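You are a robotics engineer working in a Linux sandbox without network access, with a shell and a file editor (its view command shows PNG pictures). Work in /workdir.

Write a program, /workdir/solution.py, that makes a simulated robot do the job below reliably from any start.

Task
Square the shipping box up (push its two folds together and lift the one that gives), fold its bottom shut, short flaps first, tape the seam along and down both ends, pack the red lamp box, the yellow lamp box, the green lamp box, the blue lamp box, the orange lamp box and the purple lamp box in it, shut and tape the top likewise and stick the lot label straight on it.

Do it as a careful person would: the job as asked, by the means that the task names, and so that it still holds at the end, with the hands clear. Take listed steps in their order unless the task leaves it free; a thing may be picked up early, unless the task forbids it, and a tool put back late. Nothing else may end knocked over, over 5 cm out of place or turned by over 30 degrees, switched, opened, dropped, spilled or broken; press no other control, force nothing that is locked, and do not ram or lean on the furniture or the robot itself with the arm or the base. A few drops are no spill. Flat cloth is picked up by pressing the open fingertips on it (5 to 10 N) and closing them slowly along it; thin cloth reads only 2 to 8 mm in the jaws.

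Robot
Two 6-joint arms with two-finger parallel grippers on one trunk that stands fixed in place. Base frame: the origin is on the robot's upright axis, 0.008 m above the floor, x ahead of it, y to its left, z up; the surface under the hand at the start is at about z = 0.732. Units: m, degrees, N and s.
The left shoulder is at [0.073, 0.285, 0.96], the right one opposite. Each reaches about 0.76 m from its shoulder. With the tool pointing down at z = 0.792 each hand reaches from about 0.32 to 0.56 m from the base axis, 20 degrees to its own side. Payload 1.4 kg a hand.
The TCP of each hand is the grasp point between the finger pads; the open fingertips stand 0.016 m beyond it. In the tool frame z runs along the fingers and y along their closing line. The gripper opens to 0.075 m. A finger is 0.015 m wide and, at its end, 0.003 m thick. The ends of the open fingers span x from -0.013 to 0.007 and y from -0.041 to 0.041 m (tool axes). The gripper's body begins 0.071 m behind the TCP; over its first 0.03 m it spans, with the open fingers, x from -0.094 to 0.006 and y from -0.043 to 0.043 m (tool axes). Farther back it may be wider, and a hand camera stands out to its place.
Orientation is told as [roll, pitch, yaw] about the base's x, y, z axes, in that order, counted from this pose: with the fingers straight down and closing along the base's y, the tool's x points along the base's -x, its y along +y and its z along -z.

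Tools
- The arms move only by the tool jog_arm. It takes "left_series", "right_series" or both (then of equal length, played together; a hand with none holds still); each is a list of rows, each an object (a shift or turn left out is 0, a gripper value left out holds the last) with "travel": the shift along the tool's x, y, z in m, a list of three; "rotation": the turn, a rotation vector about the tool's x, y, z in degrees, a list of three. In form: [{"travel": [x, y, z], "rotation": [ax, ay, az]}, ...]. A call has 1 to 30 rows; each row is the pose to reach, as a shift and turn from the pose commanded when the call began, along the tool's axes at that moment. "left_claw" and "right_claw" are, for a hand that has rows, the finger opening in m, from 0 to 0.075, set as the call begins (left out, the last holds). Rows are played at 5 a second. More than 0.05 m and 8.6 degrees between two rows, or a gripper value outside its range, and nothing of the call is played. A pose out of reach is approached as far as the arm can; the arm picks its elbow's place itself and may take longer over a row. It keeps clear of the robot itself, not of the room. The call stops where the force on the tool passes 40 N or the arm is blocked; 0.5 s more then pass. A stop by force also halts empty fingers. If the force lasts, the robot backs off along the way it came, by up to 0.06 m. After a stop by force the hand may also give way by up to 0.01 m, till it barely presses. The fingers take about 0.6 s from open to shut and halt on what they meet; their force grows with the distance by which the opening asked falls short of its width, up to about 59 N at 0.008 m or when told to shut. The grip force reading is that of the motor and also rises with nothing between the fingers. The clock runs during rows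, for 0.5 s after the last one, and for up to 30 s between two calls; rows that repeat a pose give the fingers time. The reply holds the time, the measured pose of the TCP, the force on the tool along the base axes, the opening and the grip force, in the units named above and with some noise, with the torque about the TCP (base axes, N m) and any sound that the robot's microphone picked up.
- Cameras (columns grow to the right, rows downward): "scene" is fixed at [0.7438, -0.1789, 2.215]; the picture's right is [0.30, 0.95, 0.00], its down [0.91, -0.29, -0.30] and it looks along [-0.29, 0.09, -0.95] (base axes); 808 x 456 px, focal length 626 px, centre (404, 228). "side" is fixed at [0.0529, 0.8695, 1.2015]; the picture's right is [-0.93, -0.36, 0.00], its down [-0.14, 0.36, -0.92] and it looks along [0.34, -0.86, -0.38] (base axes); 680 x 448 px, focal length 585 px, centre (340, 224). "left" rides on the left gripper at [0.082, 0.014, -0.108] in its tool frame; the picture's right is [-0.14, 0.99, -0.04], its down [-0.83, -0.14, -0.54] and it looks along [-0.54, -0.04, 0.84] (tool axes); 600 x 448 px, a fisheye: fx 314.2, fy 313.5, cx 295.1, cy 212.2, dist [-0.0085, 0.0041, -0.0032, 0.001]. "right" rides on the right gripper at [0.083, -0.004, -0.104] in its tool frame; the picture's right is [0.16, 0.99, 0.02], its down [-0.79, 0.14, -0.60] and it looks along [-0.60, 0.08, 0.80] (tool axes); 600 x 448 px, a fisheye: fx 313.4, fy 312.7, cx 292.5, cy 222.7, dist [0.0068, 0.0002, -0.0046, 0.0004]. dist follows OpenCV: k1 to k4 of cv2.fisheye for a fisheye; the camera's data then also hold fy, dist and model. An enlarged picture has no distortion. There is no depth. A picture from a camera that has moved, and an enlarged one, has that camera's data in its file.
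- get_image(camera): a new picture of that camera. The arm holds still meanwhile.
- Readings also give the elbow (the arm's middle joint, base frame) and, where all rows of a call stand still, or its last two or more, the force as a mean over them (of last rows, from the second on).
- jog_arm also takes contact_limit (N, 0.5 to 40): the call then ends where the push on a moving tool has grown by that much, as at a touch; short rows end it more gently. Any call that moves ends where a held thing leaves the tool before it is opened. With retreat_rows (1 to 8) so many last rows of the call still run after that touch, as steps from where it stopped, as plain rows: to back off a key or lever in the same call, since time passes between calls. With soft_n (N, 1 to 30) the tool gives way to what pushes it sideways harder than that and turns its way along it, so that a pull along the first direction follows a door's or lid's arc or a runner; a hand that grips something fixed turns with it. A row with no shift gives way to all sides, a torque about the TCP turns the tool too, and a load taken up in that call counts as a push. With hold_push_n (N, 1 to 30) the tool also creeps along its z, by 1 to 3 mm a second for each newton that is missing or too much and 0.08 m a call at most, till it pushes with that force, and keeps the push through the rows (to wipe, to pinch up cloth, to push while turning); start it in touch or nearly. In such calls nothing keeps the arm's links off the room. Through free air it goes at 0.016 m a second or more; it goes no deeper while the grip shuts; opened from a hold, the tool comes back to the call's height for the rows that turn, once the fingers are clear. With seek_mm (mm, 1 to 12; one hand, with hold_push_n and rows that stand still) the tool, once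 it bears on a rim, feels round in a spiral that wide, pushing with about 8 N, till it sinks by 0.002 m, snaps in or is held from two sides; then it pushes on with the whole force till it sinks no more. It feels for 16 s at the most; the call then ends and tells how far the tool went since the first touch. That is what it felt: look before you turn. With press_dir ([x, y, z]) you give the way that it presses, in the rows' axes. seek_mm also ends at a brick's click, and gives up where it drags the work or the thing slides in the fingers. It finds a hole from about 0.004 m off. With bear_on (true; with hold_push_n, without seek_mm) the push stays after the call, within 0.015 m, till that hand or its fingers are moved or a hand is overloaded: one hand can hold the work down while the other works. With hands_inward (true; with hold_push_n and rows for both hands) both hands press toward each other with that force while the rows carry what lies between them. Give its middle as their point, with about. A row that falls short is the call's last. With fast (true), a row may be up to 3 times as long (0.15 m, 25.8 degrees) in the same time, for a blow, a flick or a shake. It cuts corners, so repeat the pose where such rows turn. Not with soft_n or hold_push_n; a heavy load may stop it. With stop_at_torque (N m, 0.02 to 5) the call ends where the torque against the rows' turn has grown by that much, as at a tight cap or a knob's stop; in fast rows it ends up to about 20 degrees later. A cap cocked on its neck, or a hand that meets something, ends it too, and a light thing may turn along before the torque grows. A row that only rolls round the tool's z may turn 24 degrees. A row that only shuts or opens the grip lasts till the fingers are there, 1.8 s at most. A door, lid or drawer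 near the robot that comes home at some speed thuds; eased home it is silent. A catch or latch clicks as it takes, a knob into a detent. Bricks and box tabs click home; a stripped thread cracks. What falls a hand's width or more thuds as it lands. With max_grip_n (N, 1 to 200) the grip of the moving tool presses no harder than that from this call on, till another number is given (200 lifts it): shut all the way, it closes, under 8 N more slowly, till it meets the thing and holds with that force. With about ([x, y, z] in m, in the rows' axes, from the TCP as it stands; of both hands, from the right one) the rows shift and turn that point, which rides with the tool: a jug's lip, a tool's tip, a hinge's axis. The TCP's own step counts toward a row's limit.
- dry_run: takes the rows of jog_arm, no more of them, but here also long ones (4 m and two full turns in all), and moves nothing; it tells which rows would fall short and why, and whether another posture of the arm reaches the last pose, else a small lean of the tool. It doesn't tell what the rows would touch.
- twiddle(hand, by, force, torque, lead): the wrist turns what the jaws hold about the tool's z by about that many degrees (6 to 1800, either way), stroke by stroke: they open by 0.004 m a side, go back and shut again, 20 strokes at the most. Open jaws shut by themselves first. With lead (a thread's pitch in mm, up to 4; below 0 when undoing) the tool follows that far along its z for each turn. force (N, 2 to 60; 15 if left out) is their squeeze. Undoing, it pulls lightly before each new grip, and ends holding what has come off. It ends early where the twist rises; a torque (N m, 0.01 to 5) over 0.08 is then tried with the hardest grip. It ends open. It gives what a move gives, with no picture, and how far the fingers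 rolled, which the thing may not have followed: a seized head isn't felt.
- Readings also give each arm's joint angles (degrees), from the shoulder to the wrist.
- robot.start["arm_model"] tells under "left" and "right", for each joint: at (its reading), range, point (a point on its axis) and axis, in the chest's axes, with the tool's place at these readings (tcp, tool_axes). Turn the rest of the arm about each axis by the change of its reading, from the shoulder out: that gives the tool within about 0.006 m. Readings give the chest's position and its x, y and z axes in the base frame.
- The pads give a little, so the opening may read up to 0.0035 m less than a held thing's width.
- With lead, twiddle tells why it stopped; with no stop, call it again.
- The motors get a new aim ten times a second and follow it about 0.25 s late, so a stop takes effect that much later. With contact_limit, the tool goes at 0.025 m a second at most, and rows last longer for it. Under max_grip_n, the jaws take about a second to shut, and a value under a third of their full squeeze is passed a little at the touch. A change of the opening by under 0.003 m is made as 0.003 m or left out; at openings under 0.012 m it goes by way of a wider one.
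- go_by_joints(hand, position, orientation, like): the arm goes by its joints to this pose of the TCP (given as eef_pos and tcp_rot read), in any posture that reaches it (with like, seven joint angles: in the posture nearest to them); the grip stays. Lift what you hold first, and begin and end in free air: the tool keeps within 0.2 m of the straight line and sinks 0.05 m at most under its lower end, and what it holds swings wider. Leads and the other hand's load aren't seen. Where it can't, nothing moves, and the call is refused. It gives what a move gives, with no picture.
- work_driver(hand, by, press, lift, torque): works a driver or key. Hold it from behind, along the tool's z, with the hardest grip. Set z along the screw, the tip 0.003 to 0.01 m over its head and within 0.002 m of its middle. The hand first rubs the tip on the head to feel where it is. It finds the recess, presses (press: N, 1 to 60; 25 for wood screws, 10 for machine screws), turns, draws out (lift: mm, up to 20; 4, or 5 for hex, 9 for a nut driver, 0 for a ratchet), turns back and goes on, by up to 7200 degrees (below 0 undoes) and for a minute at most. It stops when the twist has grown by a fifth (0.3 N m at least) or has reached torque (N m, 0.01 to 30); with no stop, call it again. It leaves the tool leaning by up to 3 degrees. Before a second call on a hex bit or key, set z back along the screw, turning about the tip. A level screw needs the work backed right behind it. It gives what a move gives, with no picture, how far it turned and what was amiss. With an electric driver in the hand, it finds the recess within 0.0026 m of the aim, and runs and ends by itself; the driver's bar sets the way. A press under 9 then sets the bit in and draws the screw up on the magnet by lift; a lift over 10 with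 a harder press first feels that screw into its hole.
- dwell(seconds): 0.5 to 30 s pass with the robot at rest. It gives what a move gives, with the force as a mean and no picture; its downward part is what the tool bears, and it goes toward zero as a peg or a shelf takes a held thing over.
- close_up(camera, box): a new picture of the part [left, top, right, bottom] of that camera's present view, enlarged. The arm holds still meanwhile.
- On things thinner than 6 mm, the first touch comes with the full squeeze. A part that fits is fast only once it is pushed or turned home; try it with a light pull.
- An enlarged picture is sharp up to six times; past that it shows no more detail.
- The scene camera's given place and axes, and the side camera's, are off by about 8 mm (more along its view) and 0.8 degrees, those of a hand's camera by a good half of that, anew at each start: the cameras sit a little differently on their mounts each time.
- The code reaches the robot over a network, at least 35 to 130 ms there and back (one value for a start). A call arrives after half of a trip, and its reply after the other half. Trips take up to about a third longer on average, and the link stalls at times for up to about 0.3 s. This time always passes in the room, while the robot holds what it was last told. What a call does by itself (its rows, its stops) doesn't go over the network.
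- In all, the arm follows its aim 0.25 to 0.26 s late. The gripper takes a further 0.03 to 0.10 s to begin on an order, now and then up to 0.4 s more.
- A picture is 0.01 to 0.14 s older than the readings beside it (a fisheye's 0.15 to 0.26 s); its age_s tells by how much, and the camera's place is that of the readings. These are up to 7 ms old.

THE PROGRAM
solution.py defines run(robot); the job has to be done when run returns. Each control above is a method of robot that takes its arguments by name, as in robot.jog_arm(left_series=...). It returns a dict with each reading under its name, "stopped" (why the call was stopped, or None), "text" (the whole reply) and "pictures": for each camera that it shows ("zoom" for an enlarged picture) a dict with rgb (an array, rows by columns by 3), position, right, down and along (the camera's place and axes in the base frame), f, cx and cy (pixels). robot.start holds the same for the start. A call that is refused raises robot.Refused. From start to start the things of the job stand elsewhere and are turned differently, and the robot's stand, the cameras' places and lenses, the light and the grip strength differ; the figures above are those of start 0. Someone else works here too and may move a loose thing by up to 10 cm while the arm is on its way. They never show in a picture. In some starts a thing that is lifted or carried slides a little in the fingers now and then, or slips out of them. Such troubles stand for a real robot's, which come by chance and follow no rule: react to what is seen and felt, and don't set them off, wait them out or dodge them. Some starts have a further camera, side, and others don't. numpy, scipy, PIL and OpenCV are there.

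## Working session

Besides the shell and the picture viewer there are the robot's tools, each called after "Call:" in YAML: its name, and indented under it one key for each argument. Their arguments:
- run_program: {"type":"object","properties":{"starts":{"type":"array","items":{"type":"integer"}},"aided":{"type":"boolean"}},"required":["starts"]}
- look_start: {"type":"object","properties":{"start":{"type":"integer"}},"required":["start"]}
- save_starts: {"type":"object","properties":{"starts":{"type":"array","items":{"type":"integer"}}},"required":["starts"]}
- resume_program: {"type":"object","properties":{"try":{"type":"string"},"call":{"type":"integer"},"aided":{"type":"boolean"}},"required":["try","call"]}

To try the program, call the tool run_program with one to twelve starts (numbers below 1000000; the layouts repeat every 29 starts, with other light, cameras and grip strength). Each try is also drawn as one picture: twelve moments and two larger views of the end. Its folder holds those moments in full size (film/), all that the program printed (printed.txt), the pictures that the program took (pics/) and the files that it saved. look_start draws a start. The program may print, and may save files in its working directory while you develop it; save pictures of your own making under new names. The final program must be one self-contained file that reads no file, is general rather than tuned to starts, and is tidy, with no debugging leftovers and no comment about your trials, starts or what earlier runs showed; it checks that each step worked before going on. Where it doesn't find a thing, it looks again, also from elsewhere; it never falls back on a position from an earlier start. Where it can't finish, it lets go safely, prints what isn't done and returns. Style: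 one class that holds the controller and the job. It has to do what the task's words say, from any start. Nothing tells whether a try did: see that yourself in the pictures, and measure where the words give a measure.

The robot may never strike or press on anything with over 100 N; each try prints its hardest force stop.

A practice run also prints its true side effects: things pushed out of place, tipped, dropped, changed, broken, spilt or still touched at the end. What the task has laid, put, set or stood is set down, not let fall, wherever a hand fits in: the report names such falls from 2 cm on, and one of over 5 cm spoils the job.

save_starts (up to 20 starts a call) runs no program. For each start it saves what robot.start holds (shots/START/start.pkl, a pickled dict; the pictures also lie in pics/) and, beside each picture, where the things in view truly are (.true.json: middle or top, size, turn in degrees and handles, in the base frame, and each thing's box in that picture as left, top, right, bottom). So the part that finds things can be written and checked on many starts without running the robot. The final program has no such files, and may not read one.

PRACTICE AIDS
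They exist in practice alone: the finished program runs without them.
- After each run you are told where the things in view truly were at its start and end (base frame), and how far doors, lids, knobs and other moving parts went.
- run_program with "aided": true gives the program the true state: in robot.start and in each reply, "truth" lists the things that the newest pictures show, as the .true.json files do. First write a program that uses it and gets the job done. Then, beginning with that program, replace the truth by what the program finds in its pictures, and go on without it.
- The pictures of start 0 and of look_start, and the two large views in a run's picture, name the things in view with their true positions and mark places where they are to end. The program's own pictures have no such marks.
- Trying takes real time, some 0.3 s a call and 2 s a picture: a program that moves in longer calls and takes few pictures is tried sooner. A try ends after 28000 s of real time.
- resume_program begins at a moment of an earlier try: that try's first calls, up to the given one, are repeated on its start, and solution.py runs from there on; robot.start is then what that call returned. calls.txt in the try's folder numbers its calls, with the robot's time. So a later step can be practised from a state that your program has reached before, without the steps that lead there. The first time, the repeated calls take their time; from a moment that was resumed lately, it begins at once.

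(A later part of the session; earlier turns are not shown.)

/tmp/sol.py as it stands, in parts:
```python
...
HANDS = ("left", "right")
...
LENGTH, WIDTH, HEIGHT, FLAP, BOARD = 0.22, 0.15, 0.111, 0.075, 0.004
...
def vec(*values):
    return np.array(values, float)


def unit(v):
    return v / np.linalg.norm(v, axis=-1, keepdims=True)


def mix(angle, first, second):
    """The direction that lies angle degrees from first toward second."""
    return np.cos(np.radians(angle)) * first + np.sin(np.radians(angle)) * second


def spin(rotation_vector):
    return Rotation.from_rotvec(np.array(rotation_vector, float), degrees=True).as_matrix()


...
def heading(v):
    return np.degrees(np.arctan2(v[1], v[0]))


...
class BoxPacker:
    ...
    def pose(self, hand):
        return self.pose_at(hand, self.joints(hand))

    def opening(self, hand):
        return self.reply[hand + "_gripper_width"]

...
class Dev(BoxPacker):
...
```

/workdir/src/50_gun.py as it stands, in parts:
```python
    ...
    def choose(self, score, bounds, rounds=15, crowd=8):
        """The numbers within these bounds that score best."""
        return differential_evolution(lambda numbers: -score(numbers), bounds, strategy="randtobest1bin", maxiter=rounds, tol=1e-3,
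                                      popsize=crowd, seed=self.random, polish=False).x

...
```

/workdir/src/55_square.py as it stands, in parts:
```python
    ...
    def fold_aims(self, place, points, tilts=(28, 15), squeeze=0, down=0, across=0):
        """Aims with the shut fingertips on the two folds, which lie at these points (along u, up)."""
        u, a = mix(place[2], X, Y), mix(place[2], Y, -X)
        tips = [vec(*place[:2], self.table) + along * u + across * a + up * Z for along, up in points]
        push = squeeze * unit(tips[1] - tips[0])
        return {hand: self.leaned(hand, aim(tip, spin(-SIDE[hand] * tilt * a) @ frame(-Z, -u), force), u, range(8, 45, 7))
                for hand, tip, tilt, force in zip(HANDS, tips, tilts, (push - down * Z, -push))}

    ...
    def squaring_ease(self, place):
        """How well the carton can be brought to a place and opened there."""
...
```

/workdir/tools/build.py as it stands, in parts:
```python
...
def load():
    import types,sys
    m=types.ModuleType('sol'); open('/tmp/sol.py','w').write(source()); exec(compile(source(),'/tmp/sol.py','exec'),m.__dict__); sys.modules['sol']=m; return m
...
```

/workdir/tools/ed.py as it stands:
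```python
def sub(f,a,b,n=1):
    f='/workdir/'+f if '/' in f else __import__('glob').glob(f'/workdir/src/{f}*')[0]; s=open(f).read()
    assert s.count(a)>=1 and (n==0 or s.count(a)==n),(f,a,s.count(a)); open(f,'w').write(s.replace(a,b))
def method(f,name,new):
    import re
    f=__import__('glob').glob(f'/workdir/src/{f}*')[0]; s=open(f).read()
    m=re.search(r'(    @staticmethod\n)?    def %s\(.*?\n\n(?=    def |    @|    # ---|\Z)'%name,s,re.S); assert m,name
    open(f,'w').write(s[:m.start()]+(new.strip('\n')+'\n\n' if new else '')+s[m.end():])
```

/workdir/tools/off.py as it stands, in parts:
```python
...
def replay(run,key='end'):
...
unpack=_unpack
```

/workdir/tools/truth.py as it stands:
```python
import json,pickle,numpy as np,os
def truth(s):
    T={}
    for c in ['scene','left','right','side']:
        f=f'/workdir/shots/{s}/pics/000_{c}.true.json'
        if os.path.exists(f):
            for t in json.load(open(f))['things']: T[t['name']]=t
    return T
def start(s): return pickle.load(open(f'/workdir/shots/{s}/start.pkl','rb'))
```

View /workdir/view/a.png

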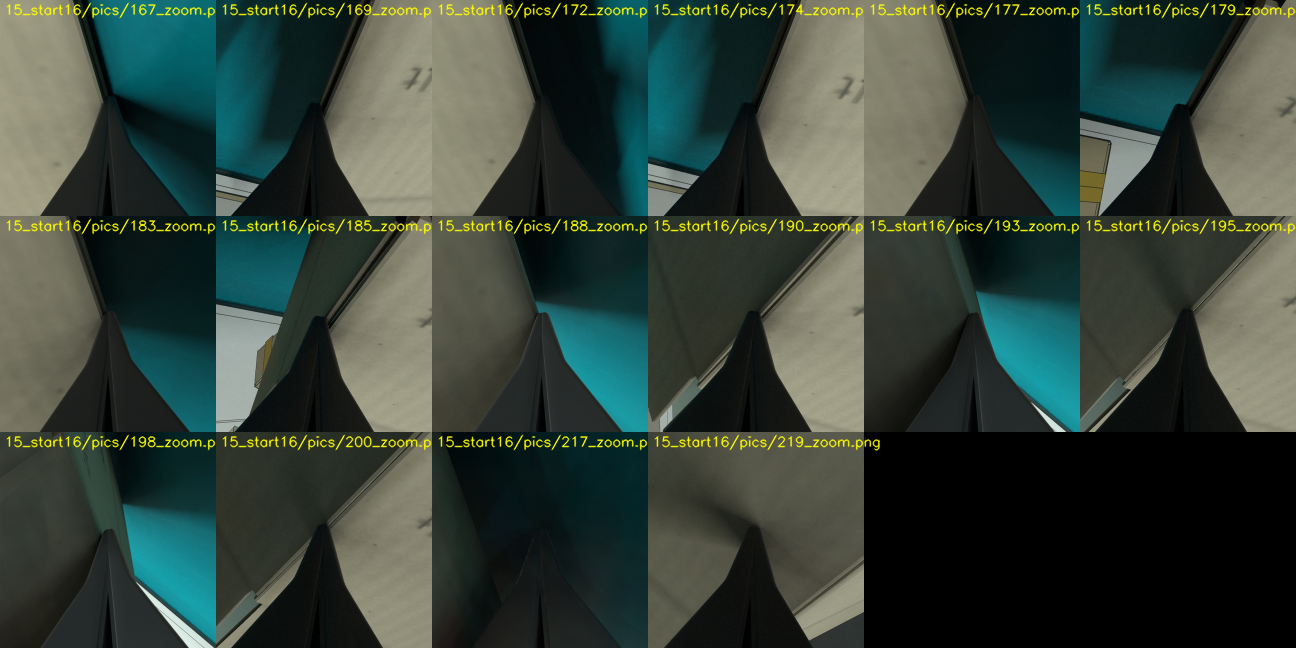

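```bash
cd /workdir && cat > /tmp/e1.py <<'EOF'
import sys; sys.path[:0]=['/workdir/tools']
from ed import sub, method
method('55','opening_aims','''
    def opening_aims(self, place, rise, tip):
        """The right wall has risen off the table by rise degrees, and the front wall by tip.

        While the folds are sharp, the tips aim under them, so that any slipping takes them deeper.
        """
        hinge = vec(LENGTH / 2 + 0.002, np.interp(rise, (42, 75), (-0.012, 0.002)))
        points = [hinge + 0.222 * mix(tip, -X, Y)[:2], hinge + 0.15 * mix(rise, X, Y)[:2]]
        tilts = np.interp(tip, (0, 15, 55), (28, 34, 45)), np.interp(rise, (28, 56, 90), (15, 30, 46))
        return self.fold_aims(place, points, tilts, np.interp(rise, (32, 56, 75), (8, 4.5, 3)))
''')
EOF
./py /tmp/e1.py; cat > /tmp/c20.py <<'EOF'
from off import *
for run in sys.argv[1:]:
  for d in sorted(glob.glob(f'/workdir/runs/{run}*')):
    L=pickle.load(open(d+'/log.pkl','rb')); S=L['states']; out=[]
    V={v.n:v for v in unpack(L['views'])}
    for n in sorted(k for k in S if isinstance(k,int) and S.get('s2',0)<k<=S.get('s3',S.get('s2',0)+999)):
        b=Dev(SimpleNamespace(start={}),pickle.loads(zlib.decompress(S[n]))); pl=b.places['carton']
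        if len(pl)>3: break
        g=[b.arms[h].goal for h in HANDS]
        if n in V and 'shipping box' in V[n].truth:
            t=V[n].truth['shipping box']; s='T%s,%d'%(t['centre'][:2],t['yaw'])
            if s not in out[-1:]: out.append(s)
        f=g[1].force@mix(pl[2],X,Y)
        if abs(np.linalg.norm(g[1].force)-4)<.01 or (abs(g[0].force[2]+2)<.01):
            u=unit(g[1].p-g[0].p); yaw=heading(u)
            out.append('\n     [%d] yaw %d '%(n,yaw)+' '.join('%s e%s z%.0f tl%s'%(h[0],((b.pose(h).p-b.arms[h].goal.p)@spin(yaw*Z)*1000).round()[:2],1000*(b.pose(h).p[2]-b.table),np.degrees(np.arcsin(b.arms[h].goal.R[:,2]@spin(yaw*Z)))[:2].round()) for h in HANDS)+' Lp%s'%g[0].p[:2].round(3))
    print(d[-11:],*out)
EOF
./py /tmp/c20.py 110 112 | cut -c1-260
```

```text
/110_start1 T[0.448, 0.016],-78 
     [96] yaw -79 l e[-11.  -2.] z1 tl[15.  8.] r e[2. 1.] z5 tl[-0.  8.] Lp[0.4  0.12] 
     [97] yaw -84 l e[8. 2.] z2 tl[15.  8.] r e[7. 2.] z3 tl[-0.  8.] Lp[0.398 0.179] T[0.444, 0.066],-85
110_start10 T[0.419, 0.146],-112 
     [96] yaw -112 l e[-4. -3.] z-4 tl[14.  8.] r e[ 7. -1.] z4 tl[-3.  8.] Lp[0.444 0.255] 
     [97] yaw -79 l e[-1. -1.] z-3 tl[14.  8.] r e[-2.  0.] z4 tl[-3.  8.] Lp[0.36  0.264] T[0.401, 0.159],-80
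110_start11 T[0.525, 0.162],-76 
     [96] yaw -76 l e[-10.  -4.] z-1 tl[17.  8.] r e[ 1. -0.] z5 tl[ 8. 22.] Lp[0.49  0.267] 
     [97] yaw -66 l e[5. 8.] z0 tl[17.  8.] r e[3. 4.] z4 tl[ 8. 15.] Lp[0.375 0.309] T[0.443, 0.212],-68
110_start12 T[0.465, 0.079],-85 
     [97] yaw -85 l e[-10.  -4.] z-1 tl[15.  8.] r e[ 1. -1.] z5 tl[-2.  8.] Lp[0.44  0.187] 
     [98] yaw -80 l e[ 4. 10.] z0 tl[15.  8.] r e[1. 5.] z3 tl[-2.  8.] Lp[0.398 0.207] T[0.446, 0.099],-82
/110_start3 T[0.472, 0.069],-88 
     [96] yaw -88 l e[-7. -3.] z-1 tl[15.  8.] r e[0. 0.] z5 tl[-1.  8.] Lp[0.451 0.178] 
     [97] yaw -75 l e[ 3. 14.] z0 tl[15.  8.] r e[ 0. -2.] z4 tl[-1.  8.] Lp[0.404 0.194] T[0.459, 0.089],-78
/110_start4 
     [96] yaw -106 l e[-12.   1.] z4 tl[18.  8.] r e[ 2. -1.] z5 tl[13.  8.] Lp[0.526 0.23 ] 
     [97] yaw -86 l e[-0. 23.] z2 tl[18.  8.] r e[-0. -3.] z4 tl[13.  8.] Lp[0.449 0.252]
/110_start5 T[0.518, -0.016],-78 
     [96] yaw -78 l e[-12.  -4.] z0 tl[15.  8.] r e[3. 0.] z3 tl[8. 8.] Lp[0.478 0.088] 
     [97] yaw -85 l e[ 6. 13.] z3 tl[15.  8.] r e[5. 1.] z3 tl[8. 8.] Lp[0.399 0.177] T[0.441, 0.064],-88
/110_start8 T[0.373, 0.03],-80 
     [96] yaw -80 l e[-12.  -2.] z1 tl[14.  8.] r e[1. 1.] z5 tl[-0.  8.] Lp[0.328 0.134] 
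     [97] yaw -92 l e[  5. -10.] z1 tl[14.  8.] r e[2. 2.] z2 tl[-0.  8.] Lp[0.385 0.189] T[0.403, 0.074],-91
/112_start0 T[0.376, 0.024],-95 
     [96] yaw -94 l e[-9. -1.] z4 tl[15.  8.] r e[ 2. -1.] z3 tl[11.  8.] Lp[0.344 0.136] 
     [97] yaw -81 l e[  8. -21.] z4 tl[15.  8.] r e[10. -1.] z4 tl[11.  8.] Lp[0.388 0.196] T[0.432, 0.084],-80
112_start11 T[0.525, 0.162],-76 
     [96] yaw -76 l e[-10.  -4.] z-2 tl[17.  8.] r e[1. 2.] z6 tl[ 5. 15.] Lp[0.479 0.264] 
     [97] yaw -64 l e[4. 5.] z-0 tl[17.  8.] r e[2. 3.] z4 tl[ 5. 15.] Lp[0.368 0.306] T[0.445, 0.213],-66
112_start13 T[0.492, 0.159],-84 
     [96] yaw -84 l e[-10.  -2.] z0 tl[13.  8.] r e[7. 1.] z3 tl[14. 21.] Lp[0.503 0.271] 
     [97] yaw -63 l e[ 2. 16.] z2 tl[13.  8.] r e[ -2. -12.] z3 tl[14. 28.] Lp[0.441 0.279] T[0.48, 0.175],-67
112_start14 T[0.521, -0.067],-90 
     [96] yaw -90 l e[-11.  -3.] z0 tl[15.  8.] r e[1. 1.] z5 tl[2. 8.] Lp[0.498 0.043] 
     [97] yaw -84 l e[8. 7.] z1 tl[15.  8.] r e[6. 4.] z3 tl[2. 8.] Lp[0.397 0.179] T[0.453, 0.064],-87
112_start15 T[0.545, -0.013],-109 
     [96] yaw -108 l e[-7. -1.] z1 tl[15. 15.] r e[ 2. -1.] z5 tl[22.  7.] Lp[0.549 0.103] 
     [97] yaw -84 l e[ 5. 18.] z2 tl[15.  8.] r e[ 5. -1.] z3 tl[22.  7.] Lp[0.409 0.179] T[0.469, 0.069],-87
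112_start16 T[0.458, 0.165],-70 
     [97] yaw -70 l e[-12.  -4.] z-1 tl[15.  8.] r e[1. 1.] z6 tl[4. 8.] Lp[0.397 0.26 ] 
     [98] yaw -109 l e[ 3. -0.] z-1 tl[15.  8.] r e[1. 5.] z3 tl[4. 8.] Lp[0.539 0.336] T[0.532, 0.219],-109 T[0.524, 0.197],-109 
     [117] yaw -109 l e[-11.   0.] z-2 tl[17.  8.] r e[ 1. -1.] z5 tl[-2.  8.] Lp[0.545 0.307] 
     [118] yaw -65 l e[2. 6.] z-0 tl[17.  8.] r e[-2. -0.] z5 tl[-2. 22.] Lp[0.389 0.315] T[0.455, 0.221],-66
112_start17 T[0.505, 0.152],-86 
     [96] yaw -86 l e[-9. -3.] z-1 tl[15.  8.] r e[0. 2.] z5 tl[-1.  8.] Lp[0.506 0.262] 
     [97] yaw -74 l e[ 1. 14.] z1 tl[15.  8.] r e[-3.  0.] z4 tl[-1.  8.] Lp[0.429 0.261] T[0.463, 0.155],-77
/112_start2 T[0.429, 0.145],-77 
     [96] yaw -77 l e[-12.  -1.] z3 tl[15.  8.] r e[0. 1.] z5 tl[3. 8.] Lp[0.39 0.25] 
     [97] yaw -71 l e[8. 1.] z3 tl[15.  8.] r e[ 5. -2.] z5 tl[3. 8.] Lp[0.383 0.271] T[0.436, 0.163],-73
/112_start7 
     [96] yaw -89 l e[-9. -2.] z-0 tl[12.  8.] r e[ 1. -1.] z5 tl[12.  8.] Lp[0.455 0.233] 
     [97] yaw -72 l e[ 4. 13.] z1 tl[12.  8.] r e[ 1. -1.] z5 tl[12.  8.] Lp[0.385 0.25 ]
/112_start9 T[0.418, 0.145],-81 
     [96] yaw -80 l e[-12.  -0.] z2 tl[16.  8.] r e[-0.  2.] z6 tl[0. 8.] Lp[0.406 0.254] 
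     [97] yaw -72 l e[-9.  5.] z3 tl[16.  8.] r e[-12.  -1.] z7 tl[0. 8.] Lp[0.409 0.242] T[0.434, 0.14],-74/tmp/c20.py:7: DeprecationWarning: Pickle, copy, and deepcopy support will be removed from itertools in Python 3.14.
  b=Dev(SimpleNamespace(start={}),pickle.loads(zlib.decompress(S[n]))); pl=b.places['carton']
```

```bash
cd /workdir && cat tools/off.py | head -70; cat > /tmp/c21.py <<'EOF'
from off import *
import time
b,V=replay('112_start16','s2')
print({k:np.round(v,3) for k,v in b.places.items()})
for i in range(4):
    t=time.time(); best=b.choose(b.squaring_ease, [(0.39, 0.53), (-0.08, 0.28), (-115, -60)], 12)
    print(best,b.squaring_ease(best),time.time()-t)
print(b.squaring_ease(b.places['carton']), b.squaring_ease(vec(.52,.23,-109)))
EOF
./py /tmp/c21.py 2>&1 | tail
```

```text
"""offline access: from off import *; b,views=replay(run[,key])"""
import sys,os,glob,types; sys.path[:0]=['/workdir/tools']; import build,dev
os.makedirs('/tmp/dry',exist_ok=True); os.chdir('/tmp/dry')
_src=build.source()+open('/workdir/tools/harness.py').read(); open('/tmp/sol.py','w').write(_src); exec(compile(_src,'/tmp/sol.py','exec'))
def replay(run,key='end'):
    d,n,st=dev.getstate(run,key); b=Dev(SimpleNamespace(start={}),pickle.loads(zlib.decompress(st)))
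    if not hasattr(b,"card"): b.card=dict.fromkeys(b.lenses,b.colours["card"])
    V=_unpack(pickle.load(open(d+'/log.pkl','rb'))['views'])
    F=sorted([f for f in glob.glob(d+'/pics/*.png') if '/000_' not in f],key=lambda f:int(f.split('/')[-1].split('_')[0]))[-len(V):]
    for v,f in zip(V,F):
        v.watched=getattr(v,'watched',v.camera); v.rgb=cv2.imread(f)[...,::-1].copy()
        if not hasattr(v,'postures'): c=Dev(SimpleNamespace(start={}),pickle.loads(zlib.decompress(dev.getstate(run,v.n)[2]))); v.postures=[(h,c.joints(h),.075) for h in HANDS]
    return b,V
def draw(b,v,solids,im=None,col=(0,0,255)):
    im=v.rgb[...,::-1].copy() if im is None else im; _,w,n=b.outline(v,solids,3)
    for p in b.project(v,w@np.vstack(solids)): cv2.circle(im,tuple(np.round(p).astype(int).tolist()),1,col,-1)
    return im
def mont(ims,cols,size=None):
    size=size or ims[0].shape[1::-1]; ims=[cv2.resize(i if i.ndim==3 else cv2.cvtColor(np.uint8(127+127*i),cv2.COLOR_GRAY2BGR),size,interpolation=cv2.INTER_AREA) for i in ims]; ims+=[ims[0]*0]*(-len(ims)%cols)
    cv2.imwrite('/workdir/view/a.png',np.vstack([np.hstack(ims[i:i+cols]) for i in range(0,len(ims),cols)]))
import truth as T
def shot(n):
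    """a packer on a saved start whose looks give the start pictures"""
    import dry2
    b=Dev(dry2.Fake(T.start(n))); b.truth=T.truth(n); b.table=min(t['foot_top_z'][0] for t in b.truth.values() if 'foot_top_z' in t)
    return b
def calibrated(run):
    b,V=replay(run); f=f'/tmp/cal_{run}.pkl'
    if not os.path.exists(f): b.flat,m=b.adjust(V[3:],b.flat); pickle.dump(b.state(),open(f,'wb'))
    b=Dev(SimpleNamespace(start={}),pickle.loads(zlib.decompress(pickle.load(open(f,'rb'))))); return b,V
def scene(n):
    """a surveyed packer for a saved start, on the kinematic stand-in"""
    b=shot(n); v=b.look('scene'); b.learn_card_colour(v); f=f'/workdir/shots/{n}/scene.pkl'; t=b.truth
    if not os.path.exists(f):
        i=t['shipping box inside']; pl={'carton':vec(*(vec(*i['top'])+.049*mix(i['yaw']+90,X,Y))[:2],i['yaw'])}; A=[];B=[]
        def pair(p,q,z): 
            if p is not None and np.linalg.norm(p[:2]-q[:2])<.045: A.append(b.project(v,vec(*p[:2],z))); B.append(vec(*q[:2],z))
        pair(b.spot_carton(v,pl['carton'],.06),pl['carton'],b.table+.01)
        l=t['lot label']; pl['label']=vec(*l['centre'][:2],l['yaw'],.075); pair(b.spot_label(v,pl['label'],.06),pl['label'],b.table+.075)
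        for k in HUES:
            l=t.get(k+' lamp box') or T.truth((n+29)%58).get(k+' lamp box') if n<11 or n>28 else t.get(k+' lamp box')
            if l: pl[k]=vec(*l['centre'][:2],l['yaw'],*l['size'][1:]); pair(b.spot_lamp(k,v,pl[k],.05),pl[k],b.table+pl[k][4])
        def r(x): b.camera_errors['scene']=x*(.008,.008,.015,.6,.6,.6); return np.r_[(b.project(v,np.array(B))-A).ravel(),x]
        r(least_squares(r,np.zeros(6),loss='soft_l1').x)
        g=b.spot_gun(v,vec(.46,.33,0),.28)
        if n==12: g=replay('076_start12')[0].places['gun']
        if n==23: c,V=calibrated('075_start23'); g=c.spot_gun(V[1],vec(.46,.33,0),.28)
        if g is None: sh=lambda p:b.gun_faces(*b.lying_gun(p)); g=b.search(v,b.hue_likeness(v,'blue'),sh,vec(.46,.33,0),.28,np.arange(-90,90,3))[0]
        pl['gun']=g; pickle.dump((b.camera_errors['scene'],pl),open(f,'wb'))
    b.camera_errors['scene'],pl=pickle.load(open(f,'rb'))
    for k,p in pl.items(): b.note(k,p)
    b.map_table([v]); b.top_view=b.sample(v.rgb,b.project(v,b.patch(vec(.5,0,b.table),.4,.75,.0038)))[::-1,::-1,::-1].copy()
    for h in HANDS: b.stand_back(h)
    return b
def plot(b,blocks,col=(0,0,255),im=None):
    im=b.top_view if im is None else im
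    for k in blocks: c=corners(k); cv2.polylines(im,[cv2.convexHull(np.int32(np.c_[.75-c[:,1],.9-c[:,0]]/.0038))],True,col)
    return im
def label(im,t): cv2.putText(im,str(t),(3,im.shape[0]-5),0,.42,(255,255,255)); return im
def pretend(b):
    """stand-in that finds things where it believes them to be, and logs the worst room and gap of all moves"""
    b.locate=lambda name,hand,*a,**k:b.places[name]; b.things_moved=lambda:False; b.expect=b.follow_box=b.peek=b.mark=lambda *a,**k:None; b.seat=lambda *a:np.zeros(6); b.roller_miss=lambda:ZERO; b.aligned_strokes=lambda:b.tape_strokes(b.arms['left'].load.hold); b.unroll=lambda w:b.work(w,.006) or 5; b.look=lambda *a:None; b.log=[]; mv=b.move; fo=b.fold; b.short=b.peek; b.fold=lambda *a:fo(*a) or True; ro=b.roll_on_wall; b.roll_on_wall=lambda *a:ro(*a) or True
    def move(ways,*a,**k):
        rows=b.between(ways,.02,8); mv(ways,*a,**k); f=[f for f in traceback.extract_stack() if f.filename=='/tmp/sol.py' and f.name not in('move_both','work','fold','unroll','roll_on_wall')][-1]; who=(__import__('re').findall(r'strokes(\.\w+)',f.line)+[f.name])[0]
        Q={h:np.array([b.posture(h,g)[0] for g in rows[h]]) for h in ways}
        for h in ways:
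            room=min(b.room(h,g) for g in rows[h]); B=b.balls(h,Q[h])[:,2:]
            gaps={n:min(block_gap(B,x).min() for x in bl) for n,bl in b.obstacles.items() if n not in('carton','box','table')}
            gaps['clutter']=b.gap(B,list(b.obstacles)).min(); o=OTHER[h]; C=[b.command(h,g) for g in rows[h]]
            gaps['arm']=min(ball_gap(b.balls(h,q,None,False),b.balls(o,b.command(o,rows[o][i]) if o in ways else b.arms[o].commanded,None,False)) for i,q in enumerate(C))-.02
{'carton': array([  0.458,   0.166, -70.445]), 'gun': array([ 0.572,  0.548, 87.962]), 'label': array([  0.36 ,   0.604, -93.214,   0.075]), 'red': array([ 0.506, -0.271, 49.73 ,  0.046,  0.085,  0.   ]), 'yellow': array([ 0.389, -0.291,  1.638,  0.046,  0.085,  0.   ]), 'green': array([ 0.582, -0.237, 41.817,  0.046,  0.085,  0.   ]), 'blue': array([ 0.569, -0.154, 33.724,  0.046,  0.085,  0.   ]), 'orange': array([ 0.434, -0.18 , 35.018,  0.046,  0.085,  0.   ]), 'purple': array([ 0.369, -0.131, 18.696,  0.046,  0.085,  0.   ])}
[   0.5284    0.2181 -109.3809] 2.253485124344849 6.705959796905518
[  0.4361   0.2173 -66.7521] 2.5269849177498567 7.248475074768066
[  0.4447   0.2125 -68.8682] 2.4888244794540326 6.715272426605225
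[  0.4356   0.2128 -66.4733] 2.511226862994367 7.0218706130981445
0.6433081047017482 1.877364960791712
```

```bash
cd /workdir && for r in 112_start13 112_start16; do sed -n '/s2/,$p' runs/$r/out.txt | cut -c1-200 | head -30; done
```

```text
== [90] t=164.4 s2
   done: lay the tape gun ready cpu 17
fold 0.0022
fold 0.0005
fold 0.0027
fold -0.0012
8 0.0091
[  0.4802   0.176  -67.6746] None
  [131] squared T: [0.477, 0.161, 0.733] -69.0 0 in [0.431, 0.143, 0.81] th [] 
   AGAIN: the carton doesn't open
fold -0.0017
fold -0.0029
fold 0.0025
fold 0.0007
8 0.0322
[  0.4723   0.1765 -67.1185] None
  [159] squared T: [0.464, 0.189, 0.733] -68.0 0 in [0.418, 0.171, 0.81] th [] lb=0
   AGAIN: the carton doesn't open
fold -0.0
8 0.0269
[  0.471    0.1764 -65.8821] None
  [181] squared T: [0.463, 0.191, 0.733] -67.0 0 in [0.417, 0.172, 0.81] th [] lb=0
   AGAIN: the carton doesn't open
ABORT Traceback (most recent call last):
  File "solution.py", line 2061, in run
    try: main(s)
         ~~~~^^^
  File "solution.py", line 2078, in main
    t=time.process_time(); step(); s.done=i+1; s.mark(f's{i+1}'); P('   done:',what,'cpu',round(time.process_time()-t))
                           ~~~~^^
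== [91] t=174.2 s2
   done: lay the tape gun ready cpu 20
fold -0.018
[108] reach -15.0 left [-14.  84.  13.  80.  54. -39.]
[   0.5334    0.2196 -109.603 ] None
  [110] squared T: [0.524, 0.197, 0.748] -109.0 0 in [0.477, 0.213, 0.825] th [] 
   AGAIN: the carton doesn't open
fold 0.0006
23 0.0228
[  0.4551   0.2223 -66.7779] None
  [142] squared T: [0.457, 0.216, 0.748] -65.0 0 in [0.412, 0.196, 0.825] th [17.9] lb=0
   AGAIN: the carton doesn't open
fold -0.0019
fold -0.004
fold -0.0024
fold 0.0005
8 0.0381
[  0.4542   0.2099 -68.2084] None
  [174] squared T: [0.449, 0.219, 0.748] -69.0 0 in [0.403, 0.201, 0.825] th [18.8] fb=1 lb=0
   AGAIN: the carton doesn't open
ABORT Traceback (most recent call last):
  File "solution.py", line 2061, in run
    try: main(s)
         ~~~~^^^
  File "solution.py", line 2078, in main
    t=time.process_time(); step(); s.done=i+1; s.mark(f's{i+1}'); P('   done:',what,'cpu',round(time.process_time()-t))
                           ~~~~^^
  File "solution.py", line 397, in insist
    raise RuntimeError(trouble)
RuntimeError: the carton doesn't open
```

```bash
cd /workdir && cat src/30_vision.py
```

```text
    # ------------------------------------------------------------------ seeing

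    def mount_of(self, camera, picture):
        """A camera's given place and axes: in the base frame, or in that of the hand that it rides on."""
        p = np.array(picture["position"], float)
        R = Rotation.from_matrix(np.stack([picture[key] for key in ("right", "down", "along")], 1)).as_matrix()
        if camera in HANDS:
            tip, axes = self.read_pose(camera)
            return axes.T @ (p - tip), axes.T @ R
        return p, R

    def camera_pose(self, camera, q=None):
        """A camera's true place and axes; that of a hand's camera when the joints read q."""
        (p, R), error = self.mounts[camera], self.camera_errors[camera]
        p, R = p + R @ error[:3], R @ spin(error[3:])
        if camera in HANDS:
            hand = self.pose_at(camera, q)
            return hand.p + hand.R @ p, hand.R @ R
        return p, R

    def view_of(self, camera, picture):
        return SimpleNamespace(
            camera=camera, watched=camera, rgb=np.ascontiguousarray(picture["rgb"]), q=self.joints(camera) if camera in HANDS else None,
            focal=vec(picture["f"], picture.get("fy", picture["f"])), centre=vec(picture["cx"], picture["cy"]),
            fisheye=picture["dist"] if picture.get("model") == "fisheye" else None,
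            postures=[(hand, self.joints(hand), self.opening(hand)) for hand in HANDS])

    def project(self, view, points):
        p, R = self.camera_pose(view.camera, view.q)
        seen = (points - p) @ R
        flat, depth = seen[..., :2], seen[..., 2:]
        if view.fisheye is None:
            return view.centre + view.focal * flat / np.maximum(depth, 0.01)
        radius = np.linalg.norm(flat, axis=-1, keepdims=True) + 1e-12
        angle = np.arctan2(radius, depth)
        return view.centre + view.focal * flat / radius * angle * np.polyval([*view.fisheye[::-1], 1], angle ** 2)

    def look(self, camera, points=None):
        """A new picture; with points, one that is enlarged round them."""
        if camera in HANDS:
            self.call("dwell", seconds=0.5)
        if points is None:
            return self.view_of(camera, self.call("get_image", camera=camera)["pictures"][camera])
        whole = self.view_of(camera, self.lenses[camera])
        size = vec(*whole.rgb.shape[1::-1])
        pixels = self.project(whole, np.asarray(points))
        half = size / 2 * np.clip((np.ptp(pixels, axis=0) / size).max(), 1 / 5, 0.9)
        middle = np.clip((pixels.min(0) + pixels.max(0)) / 2, half, size - half)
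        box = [int(edge) for edge in (*(middle - half), *(middle + half))]
        return self.view_of(camera, self.call("close_up", camera=camera, box=box)["pictures"]["zoom"])

    @staticmethod
    def sample(image, pixels):
        maps = np.float32(pixels).reshape(-1, pixels.shape[-2], 2)
        values = cv2.remap(image, maps, None, cv2.INTER_LINEAR)
        return values.reshape(pixels.shape[:-1] + image.shape[2:])

    @staticmethod
    def smooth(view):
        return cv2.GaussianBlur(np.float32(view.rgb), (0, 0), 1.0)

    @staticmethod
    def tint(rgb):
        """A colour without its brightness."""
        return (rgb + 1) / (rgb + 1).sum(-1, keepdims=True)

    def likeness(self, view, colour, tolerance, darkest=0.3):
        """A picture that is 1 where the view has this colour in any light and -1 where it hasn't."""
        rgb = self.smooth(view)
        off = np.linalg.norm(self.tint(rgb) - self.tint(colour), axis=-1) / tolerance
        bright = rgb.sum(-1) / colour.sum() / darkest
        return np.float32(np.clip(3 * np.minimum(1 - off, bright - 1), -1, 1))

    def hues(self, view):
        """A view's hue, saturation and value, and the table's hue in it."""
        hue, saturation, value = np.moveaxis(cv2.cvtColor(self.smooth(view) / 255, cv2.COLOR_RGB2HSV), -1, 0)
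        table = np.median(np.r_[185, hue[(hue > 150) & (hue < 214) & (saturation > 0.55) & (value > 0.2)]])
        return hue, saturation, value, table

    def hue_likeness(self, view, name, palest=0.33):
        """Like likeness, for one of the strong colours. Where another of them shows, it is 0."""
        hue, saturation, value, table = self.hues(view)
        strong = np.min([(saturation - palest) / 0.05, (value - 0.13) / 0.03, np.abs(hue - table) / 2 - 3.5], 0)
        fits = {other: np.clip(np.minimum(strong, 4 - np.abs(wrap(hue - middle)) / 3), -1, 1)
                for other, middle in HUES.items()}
        return np.float32(np.maximum(fits.pop(name), np.minimum(np.max(list(fits.values()), 0), 0)))

    def only_hue(self, view, name):
        return np.where(self.hue_likeness(view, name) > 0, np.float32(1), np.float32(-1))

    def shaded_card(self, view):
        """Like likeness, for card that may be taped, or stand in the shade and take on the table's colour."""
        red, green, blue = np.moveaxis(np.log((self.smooth(view) + 1) / self.card[view.camera]), -1, 0)
        margins = (0.41 - np.abs(red - green + 0.19)) / 0.05, (0.43 - np.abs(blue - green + 0.32)) / 0.025
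        return np.float32(np.clip(np.minimum(*margins), -1, 1))

    def paper(self, view, point):
        """Like likeness, for a label near a point, with its print left out."""
        size = view.focal[0] * 0.007 / np.linalg.norm(point - self.camera_pose(view.camera, view.q)[0])
        likeness = self.likeness(view, self.card[view.camera] * PAPER, 0.03, 0.45)
        return cv2.morphologyEx(likeness, cv2.MORPH_CLOSE, np.ones((2 * int(size) + 1,) * 2))

    def unhidden(self, view):
        """A picture that is 0 where an arm, or a load that isn't being watched, may be in the way and 1 elsewhere."""
        mask = np.ones(view.rgb.shape[:2], np.float32)
        eye, axes = self.camera_pose(view.camera, view.q)
        balls = np.vstack([self.balls(hand, q, claw, loaded=False) for hand, q, claw in view.postures])
        balls = balls[(balls[:, :3] - eye) @ axes[:, 2] > 0.07]
        radii = (balls[:, 3] + 0.006) * view.focal[0] / np.linalg.norm(balls[:, :3] - eye, axis=1)
        for pixel, radius in zip(np.clip(self.project(view, balls[:, :3]), -9999, 9999), radii):
            cv2.circle(mask, (int(pixel[0]), int(pixel[1])), int(radius), 0, -1)
        for hand, q, _ in view.postures:
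            load, pose = self.arms[hand].load, self.pose_at(hand, q)
            if load and load.weight and hand != view.watched:
                cv2.fillConvexPoly(mask, cv2.convexHull(np.int32(self.project(view, pose.p + load.balls[:, :3] @ pose.R.T))), 0)
        return mask

    def outline(self, view, solids, spacing=5):
        """The silhouette of convex solids: its mask, and points on its edge with their outward normals.

        The points are given as weights on the solids' corners, so that they move with these.
        """
        eye = self.camera_pose(view.camera, view.q)[0]
        points = np.vstack(solids)
        mask = np.zeros(view.rgb.shape[:2], np.uint8)
        pick, first, weights, normals = np.eye(len(points)), 0, [], []
        for solid in solids:
            seen = (solid - eye) @ frame(solid.mean(0) - eye, vec(0.6, 0.8, 0.1))
            ring = first + cv2.convexHull(np.float32(seen[:, :2] / seen[:, 2:]), returnPoints=False)[:, 0]
            first += len(solid)
            pixels, rim = self.project(view, points[ring]), []
            lengths = np.linalg.norm(np.roll(pixels, -1, 0) - pixels, axis=1)
            for a, b, length in zip(ring, np.roll(ring, -1), lengths):
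                line = np.linspace(pick[a], pick[b], min(int(length / spacing), 40) + 2)
                rim.append(self.project(view, line @ points))
                weights.append(line[1:-1])
                normals.append(unit(rim[-1][2:] - rim[-1][:-2])[:, ::-1] * (1, -1))
            cv2.fillPoly(mask, [np.int32(np.clip(np.vstack(rim), -9999, 9999) * 16)], 1, shift=4)
        cv2.fillPoly(mask, cv2.findContours(mask, cv2.RETR_EXTERNAL, cv2.CHAIN_APPROX_SIMPLE)[0], 1)
        weights, normals = np.vstack(weights), np.vstack(normals)
        pixels = self.project(view, weights @ points)
        beyond = self.sample(mask, pixels[:, None] + normals[:, None] * vec(2, 4, 7)[:, None])
        keep = ~beyond.any(1) & ((pixels > 6) & (pixels < vec(*mask.shape[::-1]) - 7)).all(1)
        return mask, weights[keep], normals[keep]

    def edges(self, view, likeness, solids, reach):
        """Where the picture shows the edge of a silhouette, sought up to reach pixels to both sides."""
        _, weights, normals = self.outline(view, solids)
        found = SimpleNamespace(view=view, weights=weights, normals=normals, pixels=normals, sought=0)
        if not len(weights):
            return found
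        pixels = self.project(view, weights @ np.vstack(solids))
        width = 4 + reach // 4
        offsets = np.arange(-reach - width, reach + width + 1)
        lines = pixels[:, None] + normals[:, None] * offsets[:, None]
        visible = self.sample(self.unhidden(view), lines) > 0.99
        sums = np.cumsum(self.sample(likeness, lines) * visible, 1)
        steps = (2 * sums[:, width:-width] - sums[:, :-2 * width] - sums[:, 2 * width:]) / width
        best = np.argmax(steps - 0.3 * np.abs(offsets[width:-width]) / reach, 1)
        rows = np.arange(len(best))
        slopes = np.linalg.norm(np.gradient(self.sample(self.smooth(view), lines), axis=1), axis=2)
        near = best[:, None] + width + np.arange(-3, 5)
        slopes = slopes[rows[:, None], near] ** 3 + 1e-9
        pixels = pixels + normals * ((slopes * offsets[near]).sum(1) / slopes.sum(1))[:, None]
        good = steps[rows, best] > 1.15
        found.weights, found.normals, found.pixels = weights[good], normals[good], pixels[good]
        found.sought = visible[:, reach:-reach].all(1).sum()
        return found

    def misfit(self, edges, solids):
        """How many pixels the solids' silhouette lies off the edges found."""
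        return ((self.project(edges.view, edges.weights @ np.vstack(solids)) - edges.pixels) * edges.normals).sum(1)

    def fit(self, views, likenesses, shape, guess, spreads, reaches=(16, 8, 4)):
        """The numbers at which shape(numbers) best fits the views, and the share of its edge that is met."""
        guess, spreads = np.array(guess, float), np.array(spreads, float)
        steps = np.zeros(len(guess))
        for reach in reaches:
            solids = shape(guess + steps * spreads)
            found = [self.edges(view, likeness, solids, reach) for view, likeness in zip(views, likenesses)]

            def misses(trial):
                moved = shape(guess + trial * spreads)
                off = np.concatenate([self.misfit(edges, moved) for edges in found]) * 4 / reach
                return np.r_[0.6 * np.sign(off) * np.sqrt(np.log1p(off ** 2)), trial]
            steps = least_squares(misses, steps, max_nfev=15, ftol=1e-4).x
        solids = shape(guess + steps * spreads)
        met = sum((np.abs(self.misfit(edges, solids)) < 2.5).sum() for edges in found)
        return guess + steps * spreads, met / max(20, sum(edges.sought for edges in found))

    def search(self, view, likeness, shape, guess, reach, yaws, depth=0):
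        """The place within reach of the guess and the yaw at which shape(x, y, yaw, ...) best covers its colour.

        Sides that reach depth below the shape may have any colour.
        """
        likeness = likeness * self.unhidden(view)
        eye = self.camera_pose(view.camera, view.q)[0]
        best, best_score = guess, -np.inf
        for yaw in yaws:
            solids = shape(vec(*guess[:2], yaw, *guess[3:]))
            points = np.vstack(solids)
            middle, extent = (points.min(0) + points.max(0)) / 2, np.ptp(points, axis=0)
            cell = max(0.0015, extent.max() / 70)
            span, extra = int((0.75 * np.linalg.norm(extent) + depth / 2) / cell), int(reach / cell) + 1
            ticks = np.arange(-span - extra, span + extra + 1) * cell
            grid = middle + ticks[:, None, None] * X + ticks[None, :, None] * Y
            inside, body = np.zeros((2, 2 * span + 1, 2 * span + 1), np.float32)
            for solid in solids:
                for mask, points in ((inside, solid), (body, np.vstack([solid, solid - depth * Z]))):
                    cast = eye + (points - eye) * ((middle[2] - eye[2]) / (points[:, 2:] - eye[2]))
                    cv2.fillConvexPoly(mask, cv2.convexHull(np.int32(np.round((cast - middle)[:, 1::-1] / cell + span))), 1)
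            template = inside + body - cv2.dilate(body, np.ones((7, 7)))
            scores = cv2.matchTemplate(self.sample(likeness, self.project(view, grid)), template, cv2.TM_CCORR)
            score = scores.max() / np.abs(template).sum()
            if score > best_score:
                shift = (np.array(np.unravel_index(scores.argmax(), scores.shape)) - extra) * cell
                best, best_score = vec(*(guess[:2] + shift), yaw, *guess[3:]), score
        return best, best_score

    @staticmethod
    def patch(centre, half_x, half_y, cell=0.005):
        """A level grid of points round a centre."""
        xs, ys = np.arange(-half_x, half_x + 1e-9, cell), np.arange(-half_y, half_y + 1e-9, cell)
        return centre + xs[:, None, None] * X + ys[None, :, None] * Y
```

```bash
cd /workdir && ls runs/110_start5 runs/110_start5/film; sed -n '170,180p' runs/110_start5/calls.txt | cut -c1-260; tail -22 runs/110_start5/out.txt | cut -c1-200; grep -l "held thing" runs/*/out.txt | tr '\n' ' '
```

```text
runs/110_start5:
calls.txt
film
film.png
log.pkl
out.txt
pics
printed.txt
solution.py

runs/110_start5/film:
00_0s.png
01_11s.png
02_36s.png
03_60s.png
04_82s.png
05_103s.png
06_134s.png
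07_169s.png
08_199s.png
09_263s.png
10_332s.png
11_385s.png
170 372.9 s dwell
171 373.0 s get_image
172 375.4 s jog_arm
173 377.0 s jog_arm
174 378.4 s jog_arm
175 379.5 s dwell
176 379.5 s get_image
177 382.1 s jog_arm
178 383.4 s dwell
179 384.8 s jog_arm
ABORT ^^^^^^^^^^^^^^^^^^^^^^^^^^^^^^^^^^^
  File "solution.py", line 2044, in travel
    s.worst = (0,); BoxPacker.travel(s, *a, **k); s.mark()
                    ~~~~~~~~~~~~~~~~^^^^^^^^^^^^
  File "solution.py", line 535, in travel
    self.play({hand: way}, None if claw is None else {hand: claw})
    ~~~~~~~~~^^^^^^^^^^^^^^^^^^^^^^^^^^^^^^^^^^^^^^^^^^^^^^^^^^^^^
  File "solution.py", line 430, in play
    self.recover(resting if reply["stopped"] else {}, rows)
    ~~~~~~~~~~~~^^^^^^^^^^^^^^^^^^^^^^^^^^^^^^^^^^^^^^^^^^^
  File "solution.py", line 446, in recover
    self.play({hand: [pressing]})
    ~~~~~~~~~^^^^^^^^^^^^^^^^^^^^
  File "solution.py", line 431, in play
    self.check_loads()
    ~~~~~~~~~~~~~~~~^^
  File "solution.py", line 452, in check_loads
    raise InterruptedError(f"a thing has slipped out of the {hand} hand")
InterruptedError: a thing has slipped out of the left hand


== [179] t=384.8 end
runs/031_start3/out.txt runs/032_start3/out.txt runs/033_start3/out.txt runs/035_start3/out.txt runs/038_start3/out.txt runs/090_start6/out.txt runs/093_start6/out.txt runs/104_start0/out.txt runs/104_start1/out.txt runs/104_start2/out.txt runs/104_start7/out.txt runs/108_start9/out.txt runs/110_start1/out.txt runs/110_start10/out.txt runs/110_start12/out.txt runs/110_start3/out.txt runs/110_start4/out.txt runs/110_start5/out.txt runs/110_start8/out.txt runs/111_start4/out.txt runs/112_start0/out.txt runs/112_start11/out.txt runs/112_start17/out.txt runs/112_start9/out.txt 
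```

View /workdir/runs/110_start5/film.png

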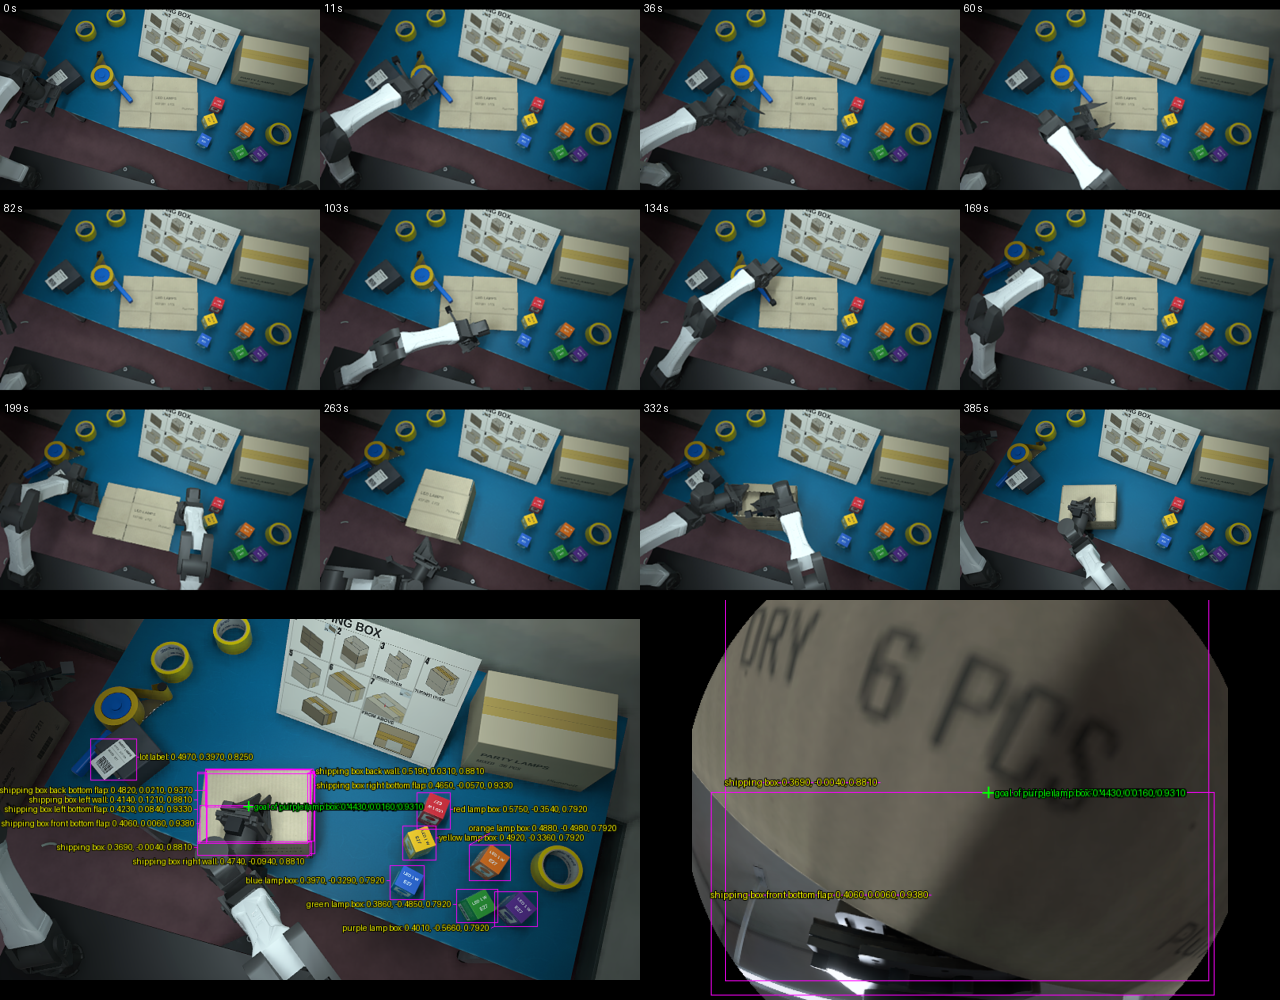

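```bash
cd /workdir && tail -12 runs/090_start6/calls.txt | tr '\n' ';'; echo; grep -h "held thing" runs/110_start*/out.txt runs/112*/out.txt runs/090*/out.txt| cut -c1-150 | head -30; for r in runs/110_* runs/112_*; do echo $r $(grep seat $r/out.txt | awk '{gsub(/[\[\]]/," "); for(i=1;i<=NF;i++) if($i=="seat") printf "%.0f/%.0f ", $(i+1)*1000, $(i+5)}'); done; cat > /tmp/c22.py <<'EOF'
from off import *
for run,ks in (('110_start5',(174,176,179)),('090_start6',(186,187,188,189,190,191))):
  for k in ks:
    try: b,V=replay(run,k)
    except Exception as e: continue
    p=b.pose('left'); print(run,k,b.reply['clock'],p.p-b.table*Z,p.R[:,2],b.opening('left'),b.places['gun'])
EOF
./py /tmp/c22.py 2>/dev/null
```

```text
184 374.2 s get_image;185 375.8 s jog_arm;186 377.3 s jog_arm;187 377.4 s close_up;188 388.0 s jog_arm;189 389.4 s dwell;190 396.0 s jog_arm;191 398.2 s jog_arm;192 399.0 s go_by_joints;193 400.1 s dwell;194 400.3 s get_image;195 402.0 s jog_arm;
[221] !! stopped in row 6 (right hand): the held thing left the tool; the commanded pose is now the measured one
    self.expect("held thing" in stopped, "a move was cut short: " + stopped)
    self.expect("held thing" in stopped, "a move was cut short: " + stopped)
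    self.expect("held thing" in stopped, "a move was cut short: " + stopped)
    self.expect("held thing" in stopped, "a move was cut short: " + stopped)
 -22 -19 -13R -24 -33 -43R -51 -61[217] !! stopped in row 1 (right hand): the held thing left the tool; the commanded pose is now the measured one
    self.expect("held thing" in stopped, "a move was cut short: " + stopped)
[177] !! stopped in row 4 (left hand): the held thing left the tool; the commanded pose is now the measured one
[220] !! stopped in row 5 (right hand): the held thing left the tool; the commanded pose is now the measured one
    self.expect("held thing" in stopped, "a move was cut short: " + stopped)
[224] !! stopped in row 5 (right hand): the held thing left the tool; the commanded pose is now the measured one
[451] !! stopped in row 5 (right hand): the held thing left the tool; the commanded pose is now the measured one
[226] !! stopped in row 5 (right hand): the held thing left the tool; the commanded pose is now the measured one
[487] !! stopped in row 6 (right hand): the held thing left the tool; the commanded pose is now the measured one
[412] !! stopped in row 4 (left hand): the held thing left the tool; the commanded pose is now the measured one
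 -20 -18R -13 -26R -33 -42R -50 -58[215] !! stopped in row 1 (right hand): the held thing left the tool; the commanded pose is now the measured one
[188] !! stopped in row 10 (left hand): the held thing left the tool; the commanded pose is now the measured one
runs/110_start1 -0/0 0/-1 0/-1 0/-1 -0/-0
runs/110_start10 0/0 0/0 0/-1 0/-0 0/-0 0/-1
runs/110_start11 1/1
runs/110_start12 1/1 0/-1 -0/-0 0/-0 -2/-1 -0/-1
runs/110_start3 0/0 -0/-1 -0/-0 1/-1 -0/-1
runs/110_start4 -0/0 0/-2 0/-1 1/-1 -0/-0
runs/110_start5 -0/2
runs/110_start8 -0/-0 2/14 0/-0 0/-1 0/0
runs/112_start0 1/1 0/-1 -0/-0 0/-1 0/-1 0/-0 0/-1 -0/-0
runs/112_start11 1/1 1/-1 0/-1 1/-1 0/0 -0/1 0/-0 -0/-0
runs/112_start13 0/0
runs/112_start14 0/-0 0/-1 0/-0 0/-0 0/-1 -0/-1 0/-0 -0/-0
runs/112_start15 -0/0 0/-1 0/0 0/-0 -0/1 -1/1 0/0 0/0
runs/112_start16 0/0
runs/112_start17 0/0 1/-1 0/-0 1/-6
runs/112_start2 -2/9 3/-4 3/-3 7/-3 8/-4 0/0 0/-1 1/-1 1/-1
runs/112_start7 0/0 0/-1 0/-0 0/-1
runs/112_start9 0/0 1/-2 0/-1 0/-1 0/-1 -0/0 -0/1 -0/1
110_start5 174 378.4 [0.5751 0.5101 0.0494] [ 0.226  -0.2013 -0.9531] 0.0218 [  0.5896   0.4982 -41.1333]
110_start5 176 379.5 [0.5749 0.5102 0.0485] [ 0.2249 -0.2027 -0.9531] 0.0218 [  0.5896   0.4982 -41.1333]
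110_start5 179 384.8 [0.6056 0.4714 0.2196] [ 0.5191  0.0013 -0.8547] 0.0 [  0.6056   0.4714 -41.1333]
090_start6 186 377.3 [0.6133 0.2252 0.0475] [ 0.1244  0.1788 -0.976 ] 0.0218 [ 0.6235  0.2433 56.6315]
090_start6 187 377.3 [0.6133 0.2252 0.0475] [ 0.1244  0.1788 -0.976 ] 0.0218 [ 0.6235  0.2433 56.6315]
```

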